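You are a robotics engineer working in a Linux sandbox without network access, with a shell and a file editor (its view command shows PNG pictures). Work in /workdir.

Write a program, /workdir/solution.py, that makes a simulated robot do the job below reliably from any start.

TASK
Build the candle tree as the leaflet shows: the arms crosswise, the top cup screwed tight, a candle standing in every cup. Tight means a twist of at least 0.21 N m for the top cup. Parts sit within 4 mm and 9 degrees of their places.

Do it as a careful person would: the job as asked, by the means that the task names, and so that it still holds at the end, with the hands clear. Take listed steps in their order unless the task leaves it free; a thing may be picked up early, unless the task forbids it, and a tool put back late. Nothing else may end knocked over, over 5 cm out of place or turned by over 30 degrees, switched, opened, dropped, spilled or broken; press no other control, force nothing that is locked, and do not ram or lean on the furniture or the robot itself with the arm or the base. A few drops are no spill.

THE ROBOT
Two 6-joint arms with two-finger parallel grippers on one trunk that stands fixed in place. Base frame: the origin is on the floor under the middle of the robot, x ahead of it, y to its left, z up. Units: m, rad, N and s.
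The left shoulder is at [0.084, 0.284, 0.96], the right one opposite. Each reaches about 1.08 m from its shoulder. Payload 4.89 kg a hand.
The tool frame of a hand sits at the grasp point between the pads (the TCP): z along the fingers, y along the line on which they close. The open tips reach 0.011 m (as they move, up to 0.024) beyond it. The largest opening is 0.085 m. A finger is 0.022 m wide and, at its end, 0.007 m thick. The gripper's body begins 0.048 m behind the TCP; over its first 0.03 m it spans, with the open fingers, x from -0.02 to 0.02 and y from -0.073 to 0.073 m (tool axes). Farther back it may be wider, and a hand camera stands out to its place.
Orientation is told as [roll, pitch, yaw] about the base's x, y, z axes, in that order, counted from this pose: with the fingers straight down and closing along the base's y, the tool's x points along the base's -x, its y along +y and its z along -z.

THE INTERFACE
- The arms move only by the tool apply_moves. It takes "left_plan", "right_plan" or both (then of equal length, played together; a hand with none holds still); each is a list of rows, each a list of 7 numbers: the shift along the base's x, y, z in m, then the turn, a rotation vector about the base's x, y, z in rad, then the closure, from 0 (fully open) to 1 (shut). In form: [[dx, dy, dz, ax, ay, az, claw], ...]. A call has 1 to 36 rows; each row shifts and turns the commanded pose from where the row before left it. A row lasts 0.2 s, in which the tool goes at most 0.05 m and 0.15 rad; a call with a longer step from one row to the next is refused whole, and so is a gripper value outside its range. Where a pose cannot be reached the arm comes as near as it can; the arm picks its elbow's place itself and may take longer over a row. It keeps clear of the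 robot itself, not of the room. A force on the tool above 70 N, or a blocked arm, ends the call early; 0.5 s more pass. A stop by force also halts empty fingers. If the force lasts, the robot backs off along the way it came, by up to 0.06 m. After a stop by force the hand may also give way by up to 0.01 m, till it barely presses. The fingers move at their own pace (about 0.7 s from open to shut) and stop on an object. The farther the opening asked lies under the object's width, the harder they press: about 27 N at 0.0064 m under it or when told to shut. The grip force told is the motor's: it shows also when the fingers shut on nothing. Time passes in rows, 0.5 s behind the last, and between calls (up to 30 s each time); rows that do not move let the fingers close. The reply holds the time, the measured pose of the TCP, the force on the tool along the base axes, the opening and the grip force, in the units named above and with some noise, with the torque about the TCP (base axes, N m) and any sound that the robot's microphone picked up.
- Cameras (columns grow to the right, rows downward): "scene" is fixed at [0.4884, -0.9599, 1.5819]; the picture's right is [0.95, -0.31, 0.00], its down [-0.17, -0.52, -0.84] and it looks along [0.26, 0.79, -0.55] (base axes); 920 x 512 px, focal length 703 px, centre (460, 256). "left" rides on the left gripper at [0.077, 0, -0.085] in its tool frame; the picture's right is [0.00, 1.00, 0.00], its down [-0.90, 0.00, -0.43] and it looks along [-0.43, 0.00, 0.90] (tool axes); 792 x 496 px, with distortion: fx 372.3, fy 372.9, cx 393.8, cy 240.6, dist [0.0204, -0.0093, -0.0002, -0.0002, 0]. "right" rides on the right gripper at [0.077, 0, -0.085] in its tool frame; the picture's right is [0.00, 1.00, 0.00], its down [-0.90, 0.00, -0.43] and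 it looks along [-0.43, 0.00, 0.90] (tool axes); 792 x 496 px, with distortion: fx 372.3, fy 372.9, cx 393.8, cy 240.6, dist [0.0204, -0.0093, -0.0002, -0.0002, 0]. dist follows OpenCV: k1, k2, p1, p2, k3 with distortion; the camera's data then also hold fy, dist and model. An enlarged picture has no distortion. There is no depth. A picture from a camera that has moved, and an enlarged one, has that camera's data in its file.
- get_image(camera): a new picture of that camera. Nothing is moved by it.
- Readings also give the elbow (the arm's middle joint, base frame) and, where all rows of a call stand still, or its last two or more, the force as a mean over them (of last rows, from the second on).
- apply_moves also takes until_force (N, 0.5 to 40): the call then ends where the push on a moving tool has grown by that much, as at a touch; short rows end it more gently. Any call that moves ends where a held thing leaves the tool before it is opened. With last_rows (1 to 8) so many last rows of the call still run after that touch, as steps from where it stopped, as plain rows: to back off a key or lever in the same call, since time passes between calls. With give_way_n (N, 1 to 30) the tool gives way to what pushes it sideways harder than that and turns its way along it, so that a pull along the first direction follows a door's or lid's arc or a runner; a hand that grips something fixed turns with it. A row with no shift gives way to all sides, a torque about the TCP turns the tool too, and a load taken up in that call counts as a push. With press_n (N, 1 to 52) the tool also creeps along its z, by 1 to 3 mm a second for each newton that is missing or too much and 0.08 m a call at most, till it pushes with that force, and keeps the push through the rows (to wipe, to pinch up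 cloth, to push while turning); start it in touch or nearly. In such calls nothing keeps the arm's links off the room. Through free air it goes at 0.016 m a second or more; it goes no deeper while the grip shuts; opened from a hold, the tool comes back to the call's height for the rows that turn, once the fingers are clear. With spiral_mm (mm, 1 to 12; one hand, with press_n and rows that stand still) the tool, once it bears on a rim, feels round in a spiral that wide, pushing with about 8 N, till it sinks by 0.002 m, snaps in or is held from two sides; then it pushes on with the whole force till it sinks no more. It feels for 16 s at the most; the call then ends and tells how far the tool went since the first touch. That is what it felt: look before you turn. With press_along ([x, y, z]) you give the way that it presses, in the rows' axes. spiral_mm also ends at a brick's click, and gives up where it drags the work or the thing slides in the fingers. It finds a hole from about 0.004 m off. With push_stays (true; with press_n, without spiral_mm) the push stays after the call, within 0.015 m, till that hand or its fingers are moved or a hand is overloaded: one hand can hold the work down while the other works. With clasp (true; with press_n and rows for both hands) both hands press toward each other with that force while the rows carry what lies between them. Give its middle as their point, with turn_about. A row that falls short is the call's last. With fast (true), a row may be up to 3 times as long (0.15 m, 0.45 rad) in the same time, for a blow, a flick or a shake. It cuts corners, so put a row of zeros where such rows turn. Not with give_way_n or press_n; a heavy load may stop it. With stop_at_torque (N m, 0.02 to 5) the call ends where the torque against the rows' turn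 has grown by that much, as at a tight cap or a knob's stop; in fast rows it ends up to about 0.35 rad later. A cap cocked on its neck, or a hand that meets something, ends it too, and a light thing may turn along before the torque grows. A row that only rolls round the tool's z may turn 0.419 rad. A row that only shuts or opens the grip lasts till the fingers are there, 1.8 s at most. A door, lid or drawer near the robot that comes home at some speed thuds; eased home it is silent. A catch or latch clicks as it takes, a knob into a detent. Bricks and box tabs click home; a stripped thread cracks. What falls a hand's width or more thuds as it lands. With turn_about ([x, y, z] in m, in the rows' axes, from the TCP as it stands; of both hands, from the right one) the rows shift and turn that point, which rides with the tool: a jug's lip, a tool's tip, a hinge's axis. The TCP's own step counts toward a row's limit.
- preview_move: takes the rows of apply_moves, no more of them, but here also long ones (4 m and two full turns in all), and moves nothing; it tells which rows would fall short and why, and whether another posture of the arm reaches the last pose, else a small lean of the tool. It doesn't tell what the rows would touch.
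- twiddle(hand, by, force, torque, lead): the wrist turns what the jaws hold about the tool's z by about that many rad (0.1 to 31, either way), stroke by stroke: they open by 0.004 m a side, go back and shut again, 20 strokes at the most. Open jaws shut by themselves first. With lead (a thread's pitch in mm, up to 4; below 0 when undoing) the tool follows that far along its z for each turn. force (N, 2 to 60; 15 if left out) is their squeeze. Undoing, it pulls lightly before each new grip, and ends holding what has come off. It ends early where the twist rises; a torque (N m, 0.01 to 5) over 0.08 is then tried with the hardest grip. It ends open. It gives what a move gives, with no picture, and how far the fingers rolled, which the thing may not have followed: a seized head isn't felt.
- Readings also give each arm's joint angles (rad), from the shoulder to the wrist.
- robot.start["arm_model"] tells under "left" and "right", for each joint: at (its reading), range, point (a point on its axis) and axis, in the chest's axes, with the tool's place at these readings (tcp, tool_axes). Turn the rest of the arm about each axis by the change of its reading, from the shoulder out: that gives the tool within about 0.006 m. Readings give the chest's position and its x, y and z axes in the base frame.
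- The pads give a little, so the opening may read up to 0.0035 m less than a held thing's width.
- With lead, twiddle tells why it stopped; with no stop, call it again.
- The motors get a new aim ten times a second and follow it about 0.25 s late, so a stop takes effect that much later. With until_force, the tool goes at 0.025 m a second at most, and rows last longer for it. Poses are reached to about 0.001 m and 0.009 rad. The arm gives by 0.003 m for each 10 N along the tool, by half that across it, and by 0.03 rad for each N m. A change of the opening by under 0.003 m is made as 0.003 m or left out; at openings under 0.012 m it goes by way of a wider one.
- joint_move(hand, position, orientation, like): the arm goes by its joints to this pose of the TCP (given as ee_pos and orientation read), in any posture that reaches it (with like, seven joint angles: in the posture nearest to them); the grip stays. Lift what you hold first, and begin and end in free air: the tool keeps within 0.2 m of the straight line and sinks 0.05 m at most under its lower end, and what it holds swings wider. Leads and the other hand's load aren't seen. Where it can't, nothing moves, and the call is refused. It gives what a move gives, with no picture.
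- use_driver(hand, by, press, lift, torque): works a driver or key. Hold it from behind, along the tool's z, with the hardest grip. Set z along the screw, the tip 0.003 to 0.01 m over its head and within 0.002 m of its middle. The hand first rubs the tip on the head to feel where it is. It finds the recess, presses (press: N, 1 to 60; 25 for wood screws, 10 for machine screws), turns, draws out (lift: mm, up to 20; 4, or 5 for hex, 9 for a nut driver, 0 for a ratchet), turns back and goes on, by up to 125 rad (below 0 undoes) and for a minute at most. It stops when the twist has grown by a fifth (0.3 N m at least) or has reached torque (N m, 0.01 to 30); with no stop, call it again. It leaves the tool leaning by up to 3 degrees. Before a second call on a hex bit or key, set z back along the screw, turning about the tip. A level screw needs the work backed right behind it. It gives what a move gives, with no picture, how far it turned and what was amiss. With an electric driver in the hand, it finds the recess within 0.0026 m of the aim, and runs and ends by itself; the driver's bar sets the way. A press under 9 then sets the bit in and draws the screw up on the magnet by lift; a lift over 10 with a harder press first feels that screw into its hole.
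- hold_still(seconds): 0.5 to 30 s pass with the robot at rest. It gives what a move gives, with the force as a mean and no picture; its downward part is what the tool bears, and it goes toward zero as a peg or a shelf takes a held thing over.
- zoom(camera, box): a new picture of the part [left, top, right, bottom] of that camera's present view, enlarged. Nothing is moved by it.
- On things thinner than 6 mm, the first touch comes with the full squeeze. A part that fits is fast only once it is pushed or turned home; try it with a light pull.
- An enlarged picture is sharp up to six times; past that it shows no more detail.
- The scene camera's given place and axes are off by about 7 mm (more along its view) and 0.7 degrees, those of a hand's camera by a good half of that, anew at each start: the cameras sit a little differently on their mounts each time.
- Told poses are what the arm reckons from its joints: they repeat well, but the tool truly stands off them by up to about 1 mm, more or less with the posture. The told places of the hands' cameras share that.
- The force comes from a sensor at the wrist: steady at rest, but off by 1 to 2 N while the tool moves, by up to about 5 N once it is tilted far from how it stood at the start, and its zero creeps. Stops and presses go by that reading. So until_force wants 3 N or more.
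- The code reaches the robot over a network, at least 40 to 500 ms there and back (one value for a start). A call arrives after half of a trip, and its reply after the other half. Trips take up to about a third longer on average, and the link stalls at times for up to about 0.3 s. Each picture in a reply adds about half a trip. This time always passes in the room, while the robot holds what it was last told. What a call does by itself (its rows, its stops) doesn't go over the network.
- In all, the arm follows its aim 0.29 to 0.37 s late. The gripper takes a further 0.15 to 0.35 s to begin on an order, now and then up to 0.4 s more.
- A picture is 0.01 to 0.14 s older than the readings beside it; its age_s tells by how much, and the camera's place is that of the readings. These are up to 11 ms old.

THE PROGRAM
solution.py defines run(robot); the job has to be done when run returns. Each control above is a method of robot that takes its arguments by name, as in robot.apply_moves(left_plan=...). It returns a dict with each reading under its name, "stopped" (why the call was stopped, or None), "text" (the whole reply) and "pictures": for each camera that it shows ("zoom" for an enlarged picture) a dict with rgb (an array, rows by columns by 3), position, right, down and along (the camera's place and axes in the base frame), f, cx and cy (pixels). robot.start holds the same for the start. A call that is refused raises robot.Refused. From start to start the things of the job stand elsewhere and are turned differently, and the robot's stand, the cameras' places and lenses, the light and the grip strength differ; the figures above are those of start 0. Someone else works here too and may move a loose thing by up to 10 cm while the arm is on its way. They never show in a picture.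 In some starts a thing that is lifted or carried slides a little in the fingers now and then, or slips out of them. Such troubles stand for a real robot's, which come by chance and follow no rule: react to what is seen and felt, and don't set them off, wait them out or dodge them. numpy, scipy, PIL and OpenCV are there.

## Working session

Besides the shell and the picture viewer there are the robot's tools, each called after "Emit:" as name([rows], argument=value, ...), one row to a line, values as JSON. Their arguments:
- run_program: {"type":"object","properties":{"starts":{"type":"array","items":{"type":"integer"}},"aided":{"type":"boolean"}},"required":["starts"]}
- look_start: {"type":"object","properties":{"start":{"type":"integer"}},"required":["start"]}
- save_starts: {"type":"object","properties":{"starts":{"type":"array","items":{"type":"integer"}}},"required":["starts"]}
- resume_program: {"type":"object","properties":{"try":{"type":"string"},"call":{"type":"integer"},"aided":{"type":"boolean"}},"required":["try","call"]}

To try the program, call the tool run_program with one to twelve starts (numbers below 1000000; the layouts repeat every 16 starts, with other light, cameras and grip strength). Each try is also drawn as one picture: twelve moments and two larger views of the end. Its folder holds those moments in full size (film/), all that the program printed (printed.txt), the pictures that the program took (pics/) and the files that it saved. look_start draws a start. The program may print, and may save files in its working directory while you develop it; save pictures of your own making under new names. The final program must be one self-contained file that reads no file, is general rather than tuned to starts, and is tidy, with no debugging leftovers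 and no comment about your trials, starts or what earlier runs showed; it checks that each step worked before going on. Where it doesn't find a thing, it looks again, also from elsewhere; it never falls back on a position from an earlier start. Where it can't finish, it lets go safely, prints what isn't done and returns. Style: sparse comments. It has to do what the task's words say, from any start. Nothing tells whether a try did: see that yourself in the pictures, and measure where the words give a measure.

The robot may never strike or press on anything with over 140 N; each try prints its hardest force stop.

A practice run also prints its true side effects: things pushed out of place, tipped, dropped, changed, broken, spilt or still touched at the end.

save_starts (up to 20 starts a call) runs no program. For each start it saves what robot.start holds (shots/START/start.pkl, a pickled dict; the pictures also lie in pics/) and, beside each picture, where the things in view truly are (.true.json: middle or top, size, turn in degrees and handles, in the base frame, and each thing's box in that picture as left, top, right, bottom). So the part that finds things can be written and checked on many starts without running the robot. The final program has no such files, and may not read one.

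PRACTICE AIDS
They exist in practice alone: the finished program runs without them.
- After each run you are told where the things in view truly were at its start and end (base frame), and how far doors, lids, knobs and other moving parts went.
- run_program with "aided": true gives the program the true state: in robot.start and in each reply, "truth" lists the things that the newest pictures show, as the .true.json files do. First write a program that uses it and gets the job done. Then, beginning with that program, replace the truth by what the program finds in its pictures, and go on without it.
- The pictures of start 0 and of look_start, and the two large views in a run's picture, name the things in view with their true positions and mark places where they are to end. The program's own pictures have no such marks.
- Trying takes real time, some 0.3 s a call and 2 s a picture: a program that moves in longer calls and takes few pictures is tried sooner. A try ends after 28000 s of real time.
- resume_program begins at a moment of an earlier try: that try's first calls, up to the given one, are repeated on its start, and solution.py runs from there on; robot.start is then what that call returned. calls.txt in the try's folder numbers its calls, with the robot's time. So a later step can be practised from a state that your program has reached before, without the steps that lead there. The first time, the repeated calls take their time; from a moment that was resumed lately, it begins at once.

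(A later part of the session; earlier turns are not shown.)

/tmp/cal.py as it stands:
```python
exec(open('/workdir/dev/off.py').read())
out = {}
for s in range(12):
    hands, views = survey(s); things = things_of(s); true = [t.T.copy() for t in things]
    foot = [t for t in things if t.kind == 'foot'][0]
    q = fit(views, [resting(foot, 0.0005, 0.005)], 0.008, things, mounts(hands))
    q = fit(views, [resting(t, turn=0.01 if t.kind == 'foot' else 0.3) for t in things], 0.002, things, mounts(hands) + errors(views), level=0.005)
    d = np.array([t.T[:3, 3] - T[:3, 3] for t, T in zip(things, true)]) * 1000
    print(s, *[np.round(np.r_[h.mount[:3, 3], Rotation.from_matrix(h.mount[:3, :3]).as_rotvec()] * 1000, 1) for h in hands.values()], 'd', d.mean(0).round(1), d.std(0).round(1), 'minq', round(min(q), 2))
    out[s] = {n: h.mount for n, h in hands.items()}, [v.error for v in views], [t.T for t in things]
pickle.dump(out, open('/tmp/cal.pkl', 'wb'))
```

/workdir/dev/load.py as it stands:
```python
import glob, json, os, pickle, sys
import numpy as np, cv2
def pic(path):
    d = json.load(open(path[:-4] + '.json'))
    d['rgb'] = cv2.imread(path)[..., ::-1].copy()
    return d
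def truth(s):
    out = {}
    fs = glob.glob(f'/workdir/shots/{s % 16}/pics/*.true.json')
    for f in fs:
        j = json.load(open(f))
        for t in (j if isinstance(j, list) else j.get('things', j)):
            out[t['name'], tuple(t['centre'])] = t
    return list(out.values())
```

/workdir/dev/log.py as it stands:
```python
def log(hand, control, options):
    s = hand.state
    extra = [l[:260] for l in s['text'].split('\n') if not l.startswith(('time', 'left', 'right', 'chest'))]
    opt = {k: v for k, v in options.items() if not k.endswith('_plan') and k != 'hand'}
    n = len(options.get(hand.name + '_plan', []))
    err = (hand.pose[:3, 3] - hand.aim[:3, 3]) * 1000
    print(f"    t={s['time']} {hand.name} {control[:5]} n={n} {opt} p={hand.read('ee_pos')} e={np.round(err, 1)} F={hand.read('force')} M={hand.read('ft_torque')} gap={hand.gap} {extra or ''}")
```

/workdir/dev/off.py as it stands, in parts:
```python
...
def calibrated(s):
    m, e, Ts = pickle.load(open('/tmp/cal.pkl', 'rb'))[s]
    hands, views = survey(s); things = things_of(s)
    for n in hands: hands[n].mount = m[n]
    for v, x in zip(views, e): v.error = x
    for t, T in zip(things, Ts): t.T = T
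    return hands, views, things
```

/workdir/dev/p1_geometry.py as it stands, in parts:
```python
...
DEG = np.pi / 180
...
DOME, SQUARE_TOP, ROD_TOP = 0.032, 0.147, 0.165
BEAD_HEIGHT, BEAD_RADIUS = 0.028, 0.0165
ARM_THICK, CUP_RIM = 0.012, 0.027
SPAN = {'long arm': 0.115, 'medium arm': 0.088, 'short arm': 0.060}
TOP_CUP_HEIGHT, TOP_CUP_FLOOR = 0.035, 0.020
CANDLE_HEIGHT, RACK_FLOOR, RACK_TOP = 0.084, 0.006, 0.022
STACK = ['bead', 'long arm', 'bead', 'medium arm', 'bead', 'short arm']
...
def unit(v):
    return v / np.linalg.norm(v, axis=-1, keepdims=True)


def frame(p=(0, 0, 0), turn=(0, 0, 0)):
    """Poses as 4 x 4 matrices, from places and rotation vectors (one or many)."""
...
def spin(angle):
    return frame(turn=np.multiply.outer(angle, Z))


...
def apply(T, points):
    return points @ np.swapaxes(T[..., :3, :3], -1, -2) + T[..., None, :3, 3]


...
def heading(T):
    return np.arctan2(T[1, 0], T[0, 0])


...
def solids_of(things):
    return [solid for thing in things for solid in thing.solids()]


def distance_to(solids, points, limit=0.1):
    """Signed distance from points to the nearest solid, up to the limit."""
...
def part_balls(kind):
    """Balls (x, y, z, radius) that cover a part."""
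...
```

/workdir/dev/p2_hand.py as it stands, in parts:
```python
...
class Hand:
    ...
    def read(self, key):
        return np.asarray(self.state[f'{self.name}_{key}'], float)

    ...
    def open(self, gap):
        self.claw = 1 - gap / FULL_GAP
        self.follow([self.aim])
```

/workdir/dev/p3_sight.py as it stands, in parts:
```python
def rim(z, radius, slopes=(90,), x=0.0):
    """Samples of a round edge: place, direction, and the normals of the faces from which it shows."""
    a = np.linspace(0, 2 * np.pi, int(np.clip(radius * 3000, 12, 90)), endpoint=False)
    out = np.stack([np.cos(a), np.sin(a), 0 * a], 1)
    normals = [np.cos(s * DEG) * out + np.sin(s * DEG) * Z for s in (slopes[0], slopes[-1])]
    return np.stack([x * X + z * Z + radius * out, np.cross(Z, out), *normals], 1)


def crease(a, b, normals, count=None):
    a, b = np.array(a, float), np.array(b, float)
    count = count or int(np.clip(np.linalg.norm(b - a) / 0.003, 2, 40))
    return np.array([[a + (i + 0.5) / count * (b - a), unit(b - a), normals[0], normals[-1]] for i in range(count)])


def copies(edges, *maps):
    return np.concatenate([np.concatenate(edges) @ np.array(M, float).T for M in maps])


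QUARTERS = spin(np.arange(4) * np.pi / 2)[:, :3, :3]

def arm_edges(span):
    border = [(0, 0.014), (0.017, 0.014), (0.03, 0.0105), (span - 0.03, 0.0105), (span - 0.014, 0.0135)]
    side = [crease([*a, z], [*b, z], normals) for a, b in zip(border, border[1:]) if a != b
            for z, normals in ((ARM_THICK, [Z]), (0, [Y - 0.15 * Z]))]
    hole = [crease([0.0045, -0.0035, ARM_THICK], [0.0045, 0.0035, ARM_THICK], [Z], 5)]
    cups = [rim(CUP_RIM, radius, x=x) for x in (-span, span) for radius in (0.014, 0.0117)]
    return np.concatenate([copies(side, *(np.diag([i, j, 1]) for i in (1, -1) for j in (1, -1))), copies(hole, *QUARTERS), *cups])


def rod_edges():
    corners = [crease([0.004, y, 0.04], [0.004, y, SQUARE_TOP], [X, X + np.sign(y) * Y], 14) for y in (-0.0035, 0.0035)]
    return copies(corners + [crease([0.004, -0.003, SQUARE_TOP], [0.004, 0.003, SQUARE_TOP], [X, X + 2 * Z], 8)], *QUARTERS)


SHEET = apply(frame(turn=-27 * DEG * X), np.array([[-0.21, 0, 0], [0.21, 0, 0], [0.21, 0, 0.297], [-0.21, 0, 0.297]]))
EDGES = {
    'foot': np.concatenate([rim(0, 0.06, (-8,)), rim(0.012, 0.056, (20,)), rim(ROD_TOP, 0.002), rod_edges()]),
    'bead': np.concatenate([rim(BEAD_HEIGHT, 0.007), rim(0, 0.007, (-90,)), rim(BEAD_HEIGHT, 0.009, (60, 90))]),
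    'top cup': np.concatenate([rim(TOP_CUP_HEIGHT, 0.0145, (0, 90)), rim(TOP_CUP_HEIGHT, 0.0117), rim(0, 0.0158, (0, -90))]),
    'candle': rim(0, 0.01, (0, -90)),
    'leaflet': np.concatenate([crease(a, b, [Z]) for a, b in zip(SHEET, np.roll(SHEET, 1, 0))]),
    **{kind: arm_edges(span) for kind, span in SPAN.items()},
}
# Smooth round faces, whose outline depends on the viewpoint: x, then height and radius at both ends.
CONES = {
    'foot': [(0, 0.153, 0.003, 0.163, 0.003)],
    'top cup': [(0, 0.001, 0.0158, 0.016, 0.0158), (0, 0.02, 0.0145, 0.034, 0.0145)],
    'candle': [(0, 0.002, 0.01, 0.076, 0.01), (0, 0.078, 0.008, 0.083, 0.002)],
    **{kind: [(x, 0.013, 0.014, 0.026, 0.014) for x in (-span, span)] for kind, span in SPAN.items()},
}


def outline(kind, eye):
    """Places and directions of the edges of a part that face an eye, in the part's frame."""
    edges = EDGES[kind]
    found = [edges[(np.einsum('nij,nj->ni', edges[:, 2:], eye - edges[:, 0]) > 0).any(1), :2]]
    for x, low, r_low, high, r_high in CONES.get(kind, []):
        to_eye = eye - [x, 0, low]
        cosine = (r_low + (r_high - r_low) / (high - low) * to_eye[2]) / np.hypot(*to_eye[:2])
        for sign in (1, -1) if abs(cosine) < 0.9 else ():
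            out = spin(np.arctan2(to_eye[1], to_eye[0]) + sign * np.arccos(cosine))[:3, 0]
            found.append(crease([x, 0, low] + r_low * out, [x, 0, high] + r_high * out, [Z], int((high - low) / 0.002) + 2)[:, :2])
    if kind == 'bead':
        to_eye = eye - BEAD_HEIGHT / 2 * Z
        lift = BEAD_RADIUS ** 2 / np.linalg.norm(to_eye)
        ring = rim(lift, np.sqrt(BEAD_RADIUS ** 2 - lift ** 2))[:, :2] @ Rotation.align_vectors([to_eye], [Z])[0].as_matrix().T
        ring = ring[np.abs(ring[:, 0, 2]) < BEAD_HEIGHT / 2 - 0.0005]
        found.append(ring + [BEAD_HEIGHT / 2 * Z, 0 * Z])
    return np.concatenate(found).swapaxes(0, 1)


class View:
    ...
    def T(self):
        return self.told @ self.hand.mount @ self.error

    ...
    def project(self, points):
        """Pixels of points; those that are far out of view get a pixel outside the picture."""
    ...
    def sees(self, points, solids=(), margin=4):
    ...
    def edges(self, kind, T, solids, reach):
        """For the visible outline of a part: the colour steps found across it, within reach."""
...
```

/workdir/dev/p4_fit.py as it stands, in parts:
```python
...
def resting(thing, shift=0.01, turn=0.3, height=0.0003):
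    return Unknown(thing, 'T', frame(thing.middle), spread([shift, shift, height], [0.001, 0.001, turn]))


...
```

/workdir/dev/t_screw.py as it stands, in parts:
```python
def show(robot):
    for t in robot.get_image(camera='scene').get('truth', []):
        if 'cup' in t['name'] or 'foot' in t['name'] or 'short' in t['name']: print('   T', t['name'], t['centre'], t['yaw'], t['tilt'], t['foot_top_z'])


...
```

View /tmp/m.png

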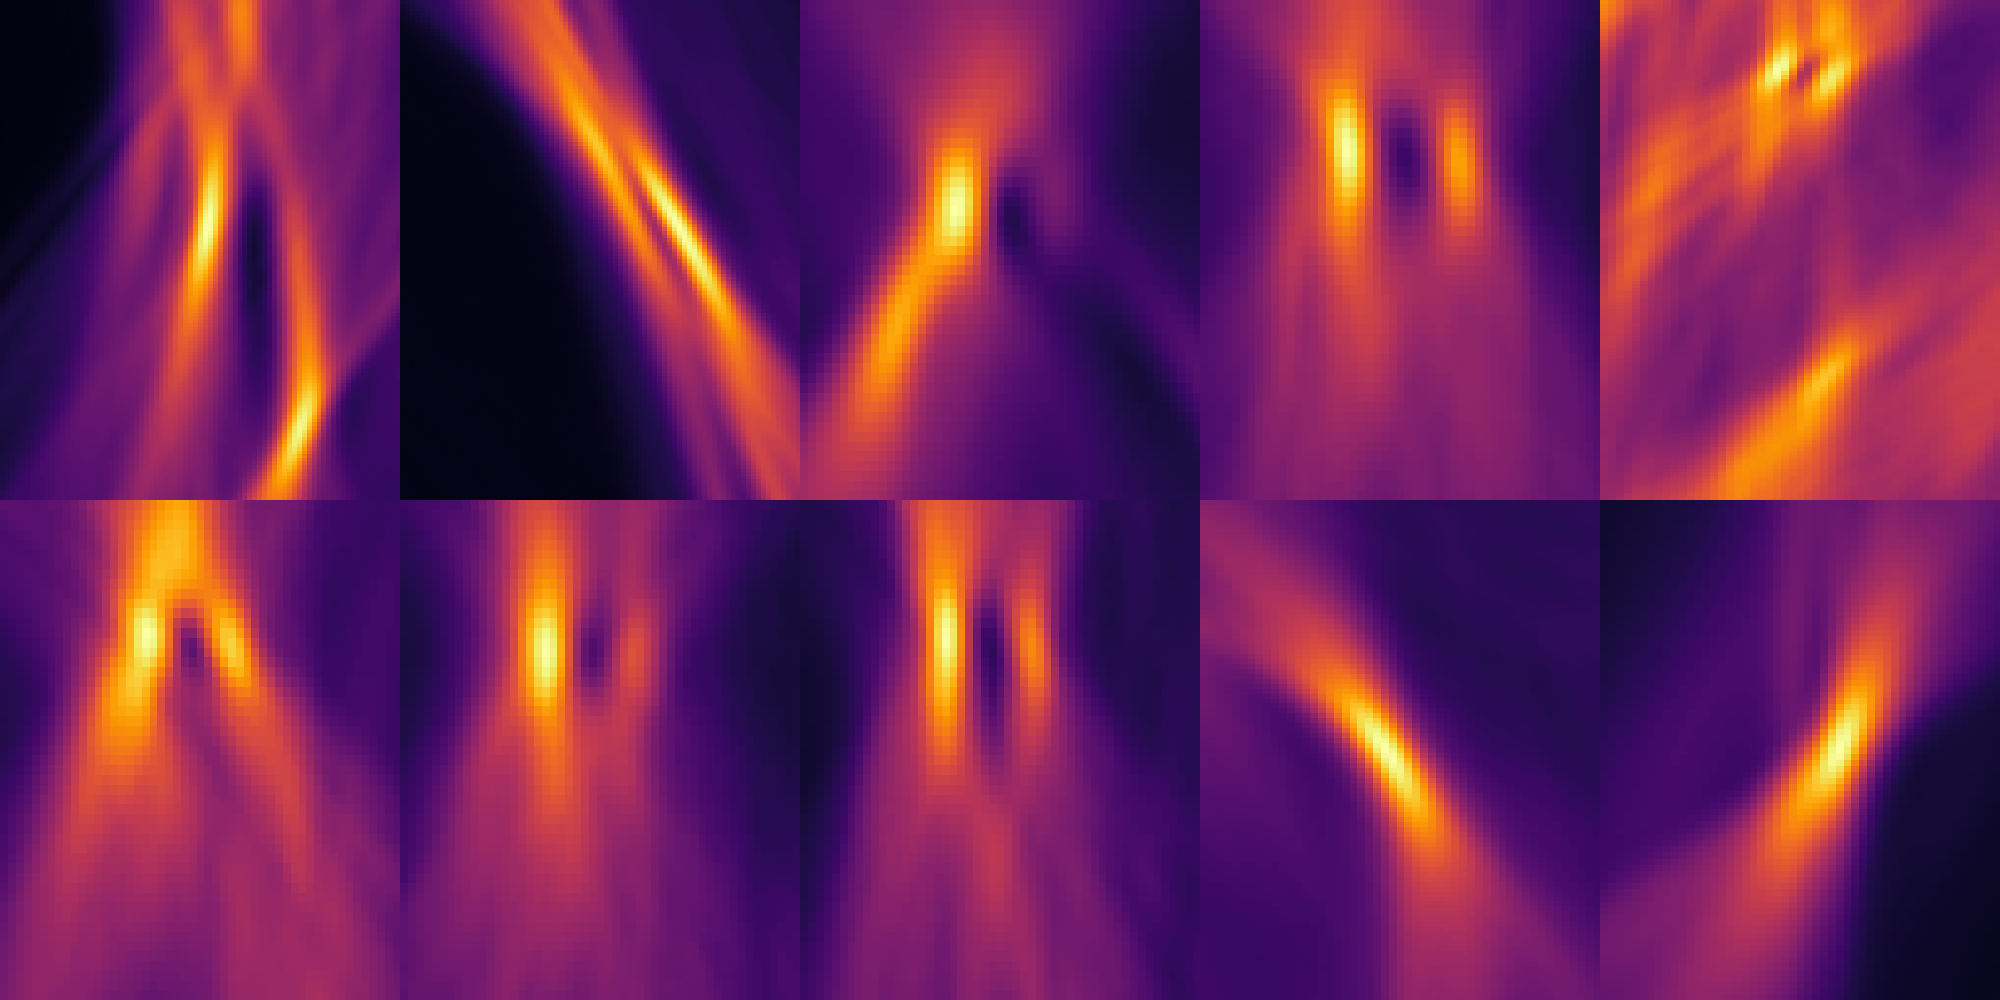

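```bash
cd /workdir && cat > /tmp/ev2.py <<'E'
exec(open('/workdir/dev/off.py').read())
data = [calibrated(s) for s in range(0, 12)]
def support(kind, r0, z0, span=6, maxd=0.40, lo=-60, hi=70):
    hs = np.arange(-span, span + 0.01, 0.1) / 1000; bins = {}
    for hands, views, things in data:
        for v in views:
            for t in things:
                if t.kind != kind or np.linalg.norm(v.eye - t.middle) > maxd: continue
                e = rim(z0, r0); P = apply(t.T, e[:, 0]); D = e[:, 1] @ t.T[:3, :3].T; out = np.cross(D, Z)
                m = unit(np.cross(D, P - v.eye)); m *= np.sign((m * out).sum(1))[:, None]
                ok = v.sees(P, solids_of([o for o in things if o is not t]), 12)
                if not ok.any(): continue
                c = cv2.remap(v.rgb, v.project(P[ok, None] + hs[:, None] * m[ok, None]), None, cv2.INTER_CUBIC)
                for a, k in zip(np.arcsin(m[ok, 2]) / DEG, c): bins.setdefault(int(round(a / 5)) * 5, []).append(k)
    rows = []
    for a in range(lo, hi, 5):
        if len(bins.get(a, [])) < 8: rows.append(np.zeros((len(hs), 3))); continue
        c = np.mean(bins[a], 0); rows.append(c); g = np.linalg.norm(c[4:] - c[:-4], axis=1)
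        pk = [i for i in range(3, len(g) - 3) if g[i] == g[i - 3:i + 4].max() and g[i] > 0.3 * g.max()]
        print(kind, a, len(bins[a]), [(round(float(hs[i + 2]) * 1000, 1), int(g[i])) for i in pk])
    return cv2.resize(np.array(rows)[..., ::-1].clip(0, 255).astype(np.uint8), (600, 520), interpolation=cv2.INTER_NEAREST)
ims = [support('foot', 0.056, 0.012, 14)]
# bead radius, candle radius, thread radius, top cup radii
for kind, sel in (('bead', lambda P: np.abs(np.linalg.norm(P - [0, 0, .014], axis=1) - BEAD_RADIUS) < 1e-5), ('candle', lambda P: (P[:, 2] > .025) & (P[:, 2] < .072)), ('foot', lambda P: (P[:, 2] > .1525) & (P[:, 2] < .164)),
                  ('top cup', lambda P: (P[:, 2] > .003) & (P[:, 2] < .017)), ('top cup', lambda P: (P[:, 2] > .019) & (P[:, 2] < .0345))):
    acc = []; hs = np.arange(-2, 2.01, 0.05) / 1000
    for hands, views, things in data:
        for v in views:
            for t in things:
                if t.kind != kind or np.linalg.norm(v.eye - t.middle) > 0.33: continue
                P, D = outline(kind, apply(np.linalg.inv(t.T), v.eye[None])[0]); k = sel(P); P, D = P[k], D[k]
                out = P * [1, 1, 0] if kind != 'bead' else P - [0, 0, .014]
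                P, D, out = apply(t.T, P), D @ t.T[:3, :3].T, out @ t.T[:3, :3].T
                m = unit(np.cross(D, P - v.eye)); m *= np.sign((m * out).sum(1))[:, None]
                ok = v.sees(P, solids_of([o for o in things if o is not t]), 12) if len(P) else np.zeros(0, bool)
                if ok.any():
                    c = cv2.remap(v.rgb, v.project(P[ok, None] + hs[:, None] * m[ok, None]), None, cv2.INTER_CUBIC)
                    acc += list(np.linalg.norm(c[:, 4:] - c[:, :-4], axis=2))
    print(kind, len(acc), 'radius off', hs[2 + np.mean(acc, 0).argmax()] * 1000)
# arm outlines, top plane
tops = []
for kind in SPAN:
    xs, ys = np.arange(-0.135, 0.135, 0.0002), np.arange(-0.02, 0.02, 0.0002); acc = 0; n = 0
    for hands, views, things in data:
        t = [t for t in things if t.kind == kind][0]
        for v in views:
            G = apply(t.T, np.stack(np.broadcast_arrays(xs[None], ys[:, None], ARM_THICK), -1).reshape(-1, 3))
            if np.linalg.norm(v.eye - t.middle) < 0.45 and v.sees(apply(t.T, part_balls(kind)[:, :3])).all():
                c = cv2.remap(v.rgb, v.project(G).reshape(len(ys), len(xs), 2), None, cv2.INTER_CUBIC)
                g = np.hypot(np.linalg.norm(np.gradient(c, axis=0), axis=2), np.linalg.norm(np.gradient(c, axis=1), axis=2))
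                acc = acc + g + g[::-1] + g[:, ::-1] + g[::-1, ::-1]; n += 1
    tops.append(cv2.applyColorMap((acc / acc.max() * 255).astype(np.uint8), cv2.COLORMAP_INFERNO))
    half = acc[len(ys) // 2:]; y = ys[len(ys) // 2:]
    print(kind, n, [(int(round(x * 1000)), round(float(y[40 + half[40:, np.abs(xs - x).argmin()].argmax()] + 0.0001) * 1000, 1)) for x in np.arange(0, SPAN[kind] + 0.001, 0.003)], 'hole', y[half[:35, len(xs) // 2 - 8:len(xs) // 2 + 8].sum(1).argmax()])
im = np.vstack(tops); cv2.imwrite('/tmp/m.png', np.hstack([im, cv2.resize(ims[0], (600, len(im)))]))
E
python3 /tmp/ev2.py
```

```text
foot -30 178 [(-4.5, 27), (0.4, 23), (8.7, 63)]
foot -25 233 [(-4.4, 23), (0.3, 25), (8.3, 55)]
foot -20 156 [(-4.0, 22), (0.3, 29), (7.3, 44)]
foot -15 253 [(-3.4, 19), (0.2, 32), (6.4, 34)]
foot -10 821 [(-2.9, 16), (-1.0, 12), (0.2, 40), (5.5, 30)]
foot -5 666 [(-2.5, 14), (-0.9, 13), (0.2, 44), (4.3, 28)]
foot 0 571 [(-2.1, 14), (0.2, 39), (3.8, 38)]
foot 5 508 [(-1.7, 12), (0.4, 36), (3.6, 40)]
foot 10 509 [(0.9, 37), (3.4, 41)]
foot 15 540 [(1.3, 39), (3.2, 41)]
foot 20 595 [(1.6, 40), (3.0, 45)]
foot 25 893 [(1.7, 22), (3.0, 31)]
foot 30 696 [(2.7, 11)]
foot 35 223 [(2.6, 15)]
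foot 40 249 [(3.2, 18)]
foot 45 273 [(3.5, 13)]
bead 507 radius off 0.2500000000000018
candle 1335 radius off 1.7763568394002505e-15
foot 756 radius off -0.04999999999999827
top cup 64 radius off -1.9
top cup 76 radius off -0.09999999999999831
long arm 21 [(0, 13.9), (3, 13.9), (6, 13.9), (9, 13.9), (12, 13.9), (15, 13.9), (18, 13.1), (21, 12.1), (24, 11.1), (27, 10.3), (30, 9.9), (33, 9.9), (36, 9.9), (39, 9.9), (42, 9.9), (45, 9.9), (48, 9.9), (51, 9.9), (54, 9.9), (57, 10.1), (60, 9.9), (63, 10.1), (66, 9.9), (69, 9.9), (72, 9.9), (75, 10.1), (78, 9.9), (81, 9.9), (84, 9.9), (87, 10.1), (90, 10.3), (93, 11.3), (96, 12.5), (99, 13.5), (102, 14.7), (105, 14.7), (108, 15.1), (111, 14.9), (114, 14.9)] hole 0.004399999999999852
medium arm 20 [(0, 14.1), (3, 14.1), (6, 14.1), (9, 14.1), (12, 14.1), (15, 14.1), (18, 13.3), (21, 12.5), (24, 11.5), (27, 10.5), (30, 10.1), (33, 10.1), (36, 10.1), (39, 10.1), (42, 10.1), (45, 10.1), (48, 10.1), (51, 10.1), (54, 10.1), (57, 10.1), (60, 10.1), (63, 10.5), (66, 11.5), (69, 12.7), (72, 13.7), (75, 14.7), (78, 15.1), (81, 14.9), (84, 14.9), (87, 13.7)] hole 0.004199999999999853
short arm 26 [(0, 14.1), (3, 13.9), (6, 13.9), (9, 13.9), (12, 14.1), (15, 13.9), (18, 13.3), (21, 12.3), (24, 11.3), (27, 10.3), (30, 9.9), (33, 10.1), (36, 10.7), (39, 11.7), (42, 12.9), (45, 14.1), (48, 14.9), (51, 14.9), (54, 14.9), (57, 14.9), (60, 15.1)] hole 0.004199999999999853
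```

View /tmp/m.png

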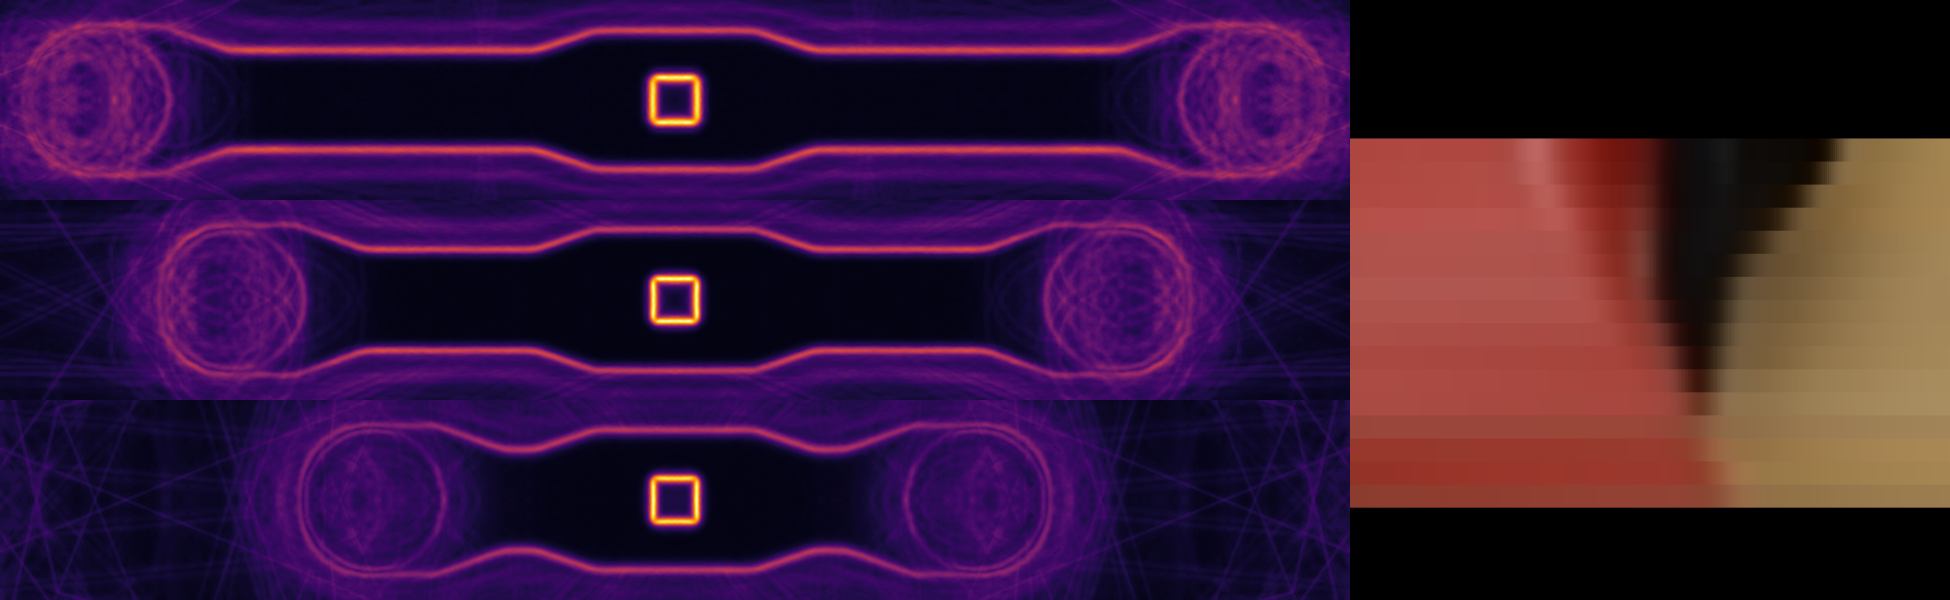

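```bash
cd /workdir && python3 - <<'E'
import re
s = open('dev/p3_sight.py').read()
a, b = s.index('def arm_edges'), s.index('def outline')
s = s[:a] + '''def arm_edges(span):
    border = [(0, 0.014), (0.016, 0.014), (0.028, 0.01), (span - 0.026, 0.01), (span - 0.013, 0.015)]
    side = [crease([*a, z], [*b, z], normals) for a, b in zip(border, border[1:])
            for z, normals in ((ARM_THICK, [Z]), (0, [Y - 0.15 * Z]))]
    hole = [crease([0.0044, -0.0035, ARM_THICK], [0.0044, 0.0035, ARM_THICK], [Z], 5)]
    cups = [rim(CUP_RIM, radius, x=x) for x in (-span, span) for radius in (0.0139, 0.0116)]
    return np.concatenate([copies(side, *(np.diag([i, j, 1]) for i in (1, -1) for j in (1, -1))), copies(hole, *QUARTERS), *cups])


def rod_edges():
    corners = [crease([0.004, y, 0.04], [0.004, y, SQUARE_TOP], normals, 14)
               for y, side in ((-0.0036, -Y), (0.0036, Y)) for normals in ([X + side, -X], [X, X + side])]
    return copies(corners + [crease([0.004, -0.003, SQUARE_TOP], [0.004, 0.003, SQUARE_TOP], [X + 2 * Z], 8)], *QUARTERS)


SHEET = apply(frame(turn=-27 * DEG * X), np.array([[-0.21, 0, 0], [0.21, 0, 0], [0.21, 0, 0.297], [-0.21, 0, 0.297]]))
EDGES = {
    'foot': np.concatenate([rim(0.0011, 0.0598, (0,)), rim(0.0105, 0.0598, (22, 180)), rim(0.012, 0.0562, (0,)),
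                            rim(0.017, 0.056, (50, 180)), rim(ROD_TOP, 0.002), rod_edges()]),
    'bead': np.concatenate([rim(z, radius, slopes) for z, up in ((0, -1), (BEAD_HEIGHT, 1)) for radius, slopes in
                            ((0.0069, [90 * up]), (0.009, [90 * up, 180 + 58 * up]), (0.009, [58 * up, -90 * up]))]),
    'top cup': np.concatenate([rim(TOP_CUP_HEIGHT, 0.0144), rim(TOP_CUP_HEIGHT, 0.0144, (0, -90)), rim(TOP_CUP_HEIGHT, 0.0116),
                               rim(0.002, 0.0156, (0,)), rim(0.002, 0.0156, (-90, 180))]),
    'candle': np.concatenate([rim(0, 0.01, (0,)), rim(0, 0.01, (-90, 180)), rim(0.076, 0.0098, (45, 180))]),
    'leaflet': np.concatenate([crease(a, b, [Z]) for a, b in zip(SHEET, np.roll(SHEET, 1, 0))]),
    **{kind: arm_edges(span) for kind, span in SPAN.items()},
}
# Smooth round faces, whose outline depends on the viewpoint: x, then height and radius at both ends.
CONES = {
    'foot': [(0, 0.153, 0.003, 0.163, 0.003)],
    'top cup': [(0, 0.002, 0.0158, 0.018, 0.0158), (0, 0.021, 0.0144, 0.034, 0.0144)],
    'candle': [(0, 0.002, 0.01, 0.075, 0.01), (0, 0.077, 0.009, 0.083, 0.002)],
    **{kind: [(x, 0.013, 0.0139, 0.026, 0.0139) for x in (-span, span)] for kind, span in SPAN.items()},
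}


''' + s[b:]
s = s.replace("> 0).any(1), :2]]", "> 0).all(1), :2]]").replace("the normals of the faces from which it shows.", "two normals that must face the eye for it to show.")
open('dev/p3_sight.py', 'w').write(s)
s = open('dev/p1_geometry.py').read()
s = s.replace("0.084, 0.006, 0.022", "0.084, 0.006, 0.024")
open('dev/p1_geometry.py', 'w').write(s)
E
python3 /tmp/cal.py | cut -c80- 
cat > /tmp/t2.py <<'E'
exec(open('/workdir/dev/off.py').read())
import collections
res = collections.defaultdict(list); col = collections.defaultdict(list)
for s in range(12):
    hands, views, things = calibrated(s)
    foot = [t for t in things if t.kind == 'foot'][0]; T0 = foot.T
    line = []
    for name, vs in (('all', views), ('L', views[4:7]), ('R', views[10:13])):
        best = []
        for a in np.arange(-40, 50, 15) * DEG:
            foot.T = T0 @ spin(a)
            q = fit(vs, [resting(foot, 0.001, 0.15)], 0.0005)[0]
            best.append((round(q, 3), round(((heading(foot.T) - heading(T0)) / DEG + 45) % 90 - 45, 1)))
        best.sort(reverse=True); line.append((name, float(best[0][1]), float(best[0][0]), [(float(b[1]), round(float(best[0][0] - b[0]), 3)) for b in best if abs(b[1] - best[0][1]) > 5][:1]))
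    foot.T = T0
    print(s, line)
    for v in views:
        L = np.log(cv2.GaussianBlur(v.rgb, (0, 0), 1.0) + 10); F = np.dstack([L[..., 0] - L[..., 1], L[..., 1] - L[..., 2], L[..., 2]])
        def samp(P): return cv2.remap(F, v.project(P)[None], None, cv2.INTER_LINEAR)[0]
        G = np.random.rand(600, 3) * [0.3, 0.9, 0] + [0.68, -0.4, 0.74]; G = G[distance_to(solids_of(things), G) > 0.03]; G = G[v.sees(G, solids_of(things))]
        if len(G) < 20: continue
        m = np.median(samp(G), 0); col['table'] += list(samp(G) - m); col['median'].append(m)
        for t in things:
            P = {'foot': np.random.randn(30, 3).clip(-1.5, 1.5) * [.022, .022, 0] + [0, 0, .02], 'bead': np.random.randn(20, 3).clip(-1.5, 1.5) * .005 + [0, 0, .014], 'top cup': np.random.randn(20, 3).clip(-1.5, 1.5) * .005 + [0, 0, .017],
                 'candle': np.random.randn(10, 3).clip(-1.5, 1.5) * [.003, .003, .015] + [0, 0, .052]}.get(t.kind, np.random.randn(20, 3).clip(-1.5, 1.5) * [.025, .004, 0] + [0, 0, .011])
            P = apply(t.T, P); P = P[v.sees(P, solids_of([o for o in things if o is not t]))]
            if len(P): col[t.kind if t.kind not in SPAN else 'arm'] += list(samp(P) - m)
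            if t.kind == 'bead' and np.linalg.norm(v.eye - t.middle) < 0.35:
                e = v.edges('bead', t.T, solids_of([o for o in things if o is not t]), 0.0005)
                if e:
                    P = apply(np.linalg.inv(t.T), e[0]) - [0, 0, .014]; sg = np.sign((e[1] @ t.T[:3, :3] * P).sum(1)); w = e[4] * (np.abs(e[3]) < 0.001)
                    for p, g, o, k in zip(P, sg, e[3], w):
                        if k.max() > 0.3 and abs(p[2]) < 0.0139: res[int(round(p[2] / 0.003)) * 3].append(g * o[k.argmax()] * 1000)
for k in sorted(res): print('bead z', k, len(res[k]), np.median(res[k]).round(2))
for k, c in col.items(): print(k, *[np.percentile(np.array(c)[:, i], [0.5, 5, 25, 50, 75, 95, 99.5]).round(2) for i in range(3)], sep='\n   ')
E
python3 /tmp/t2.py
```

```text
-0.3] [0.4 0.4 0.2] minq 0.58
2] [0.2 0.3 0.1] minq 0.61
-0.7] [0.3 0.3 0.1] minq 0.63
3] [0.3 0.3 0.1] minq 0.6
-1.3] [0.3 0.4 0.2] minq 0.6
 0.5] [0.3 0.4 0.1] minq 0.58
-0.4] [0.4 0.4 0.2] minq 0.63
[0.3 0.5 0.2] minq 0.62
 0.2] [0.3 0.4 0.1] minq 0.65
 -0.3 -0.3] [0.2 0.4 0.2] minq 0.63
 [0.5 0.2 0.2] minq 0.63
 -0.1] [0.3 0.3 0.1] minq 0.63
0 [('all', 0.5, 0.773, [(44.2, 0.085)]), ('L', 0.2, 0.768, [(37.2, 0.084)]), ('R', -2.6, 0.756, [(-31.6, 0.071)])]
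1 [('all', 1.1, 0.79, []), ('L', 1.1, 0.786, [(-4.7, 0.02)]), ('R', 0.0, 0.773, [(33.7, 0.09)])]
2 [('all', 1.6, 0.783, [(-3.5, 0.002)]), ('L', 0.6, 0.782, [(-18.6, 0.054)]), ('R', -0.2, 0.767, [(-5.6, 0.005)])]
3 [('all', 2.9, 0.767, []), ('L', 3.3, 0.786, [(-2.0, 0.001)]), ('R', -1.4, 0.698, [(4.1, 0.003)])]
4 [('all', 0.3, 0.79, [(15.3, 0.044)]), ('L', -3.0, 0.775, [(8.0, 0.011)]), ('R', -1.5, 0.793, [])]
5 [('all', 0.8, 0.776, []), ('L', 1.7, 0.787, [(-42.8, 0.121)]), ('R', 0.9, 0.735, [(41.1, 0.093)])]
6 [('all', -1.1, 0.801, []), ('L', -1.5, 0.798, [(12.3, 0.062)]), ('R', -2.0, 0.776, [(-35.4, 0.078)])]
7 [('all', 2.5, 0.794, []), ('L', 1.9, 0.777, [(-43.8, 0.091)]), ('R', 2.8, 0.782, [])]
8 [('all', 0.7, 0.783, [(19.0, 0.059)]), ('L', -0.1, 0.775, [(44.8, 0.092)]), ('R', -1.9, 0.77, [(27.8, 0.051)])]
9 [('all', 1.1, 0.798, [(42.6, 0.094)]), ('L', -2.0, 0.791, [(20.1, 0.068)]), ('R', 0.4, 0.78, [(-29.7, 0.083)])]
10 [('all', 3.3, 0.796, [(-39.5, 0.081)]), ('L', 5.8, 0.789, [(-37.7, 0.088)]), ('R', 0.8, 0.789, [(-37.6, 0.094)])]
11 [('all', 1.1, 0.79, [(32.1, 0.097)]), ('L', 1.2, 0.772, [(40.4, 0.101)]), ('R', 1.5, 0.78, [(33.1, 0.088)])]
bead z -9 53 0.25
bead z -6 131 0.28
bead z -3 169 0.25
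bead z 0 231 0.23
bead z 3 176 0.21
bead z 6 144 0.18
bead z 9 95 0.19
bead z 12 17 -0.01
table
   [-0.11 -0.06 -0.03  0.    0.03  0.09  0.23]
   [-0.22 -0.11 -0.05  0.    0.06  0.16  0.31]
   [-1.19 -0.46 -0.15  0.    0.12  0.28  0.46]
median
   [-0.15  0.12  0.15  0.18  0.2   0.24  0.27]
   [0.18 0.29 0.37 0.39 0.43 0.47 0.48]
   [4.39 4.48 4.59 4.66 4.75 4.88 5.01]
foot
   [0.05 0.18 0.47 0.71 0.86 1.   1.13]
   [-0.43 -0.4  -0.32 -0.24 -0.17 -0.09  0.01]
   [-1.54 -1.14 -0.81 -0.55 -0.18  0.32  0.52]
bead
   [-0.19 -0.14 -0.11 -0.09 -0.05  0.09  0.28]
   [-0.37 -0.29 -0.23 -0.16 -0.07  0.15  0.34]
   [-2.21 -1.16  0.07  0.37  0.53  0.68  0.81]
arm
   [0.07 0.31 0.5  0.75 0.9  1.05 1.25]
   [-0.42 -0.37 -0.31 -0.24 -0.17 -0.08  0.59]
   [-2.29 -1.7  -0.9  -0.63 -0.24  0.06  0.27]
candle
   [-0.2  -0.12 -0.07 -0.04  0.    0.09  0.25]
   [-0.17  0.03  0.38  0.53  0.66  0.84  1.04]
   [-1.57 -1.01 -0.61 -0.36 -0.12  0.36  0.55]
top cup
   [-0.14  0.04  0.26  0.34  0.4   0.5   0.64]
   [-0.24  0.32  0.77  0.92  1.01  1.12  1.25]
   [-2.31 -2.05 -1.78 -1.6  -1.37 -0.48  0.6 ]
```

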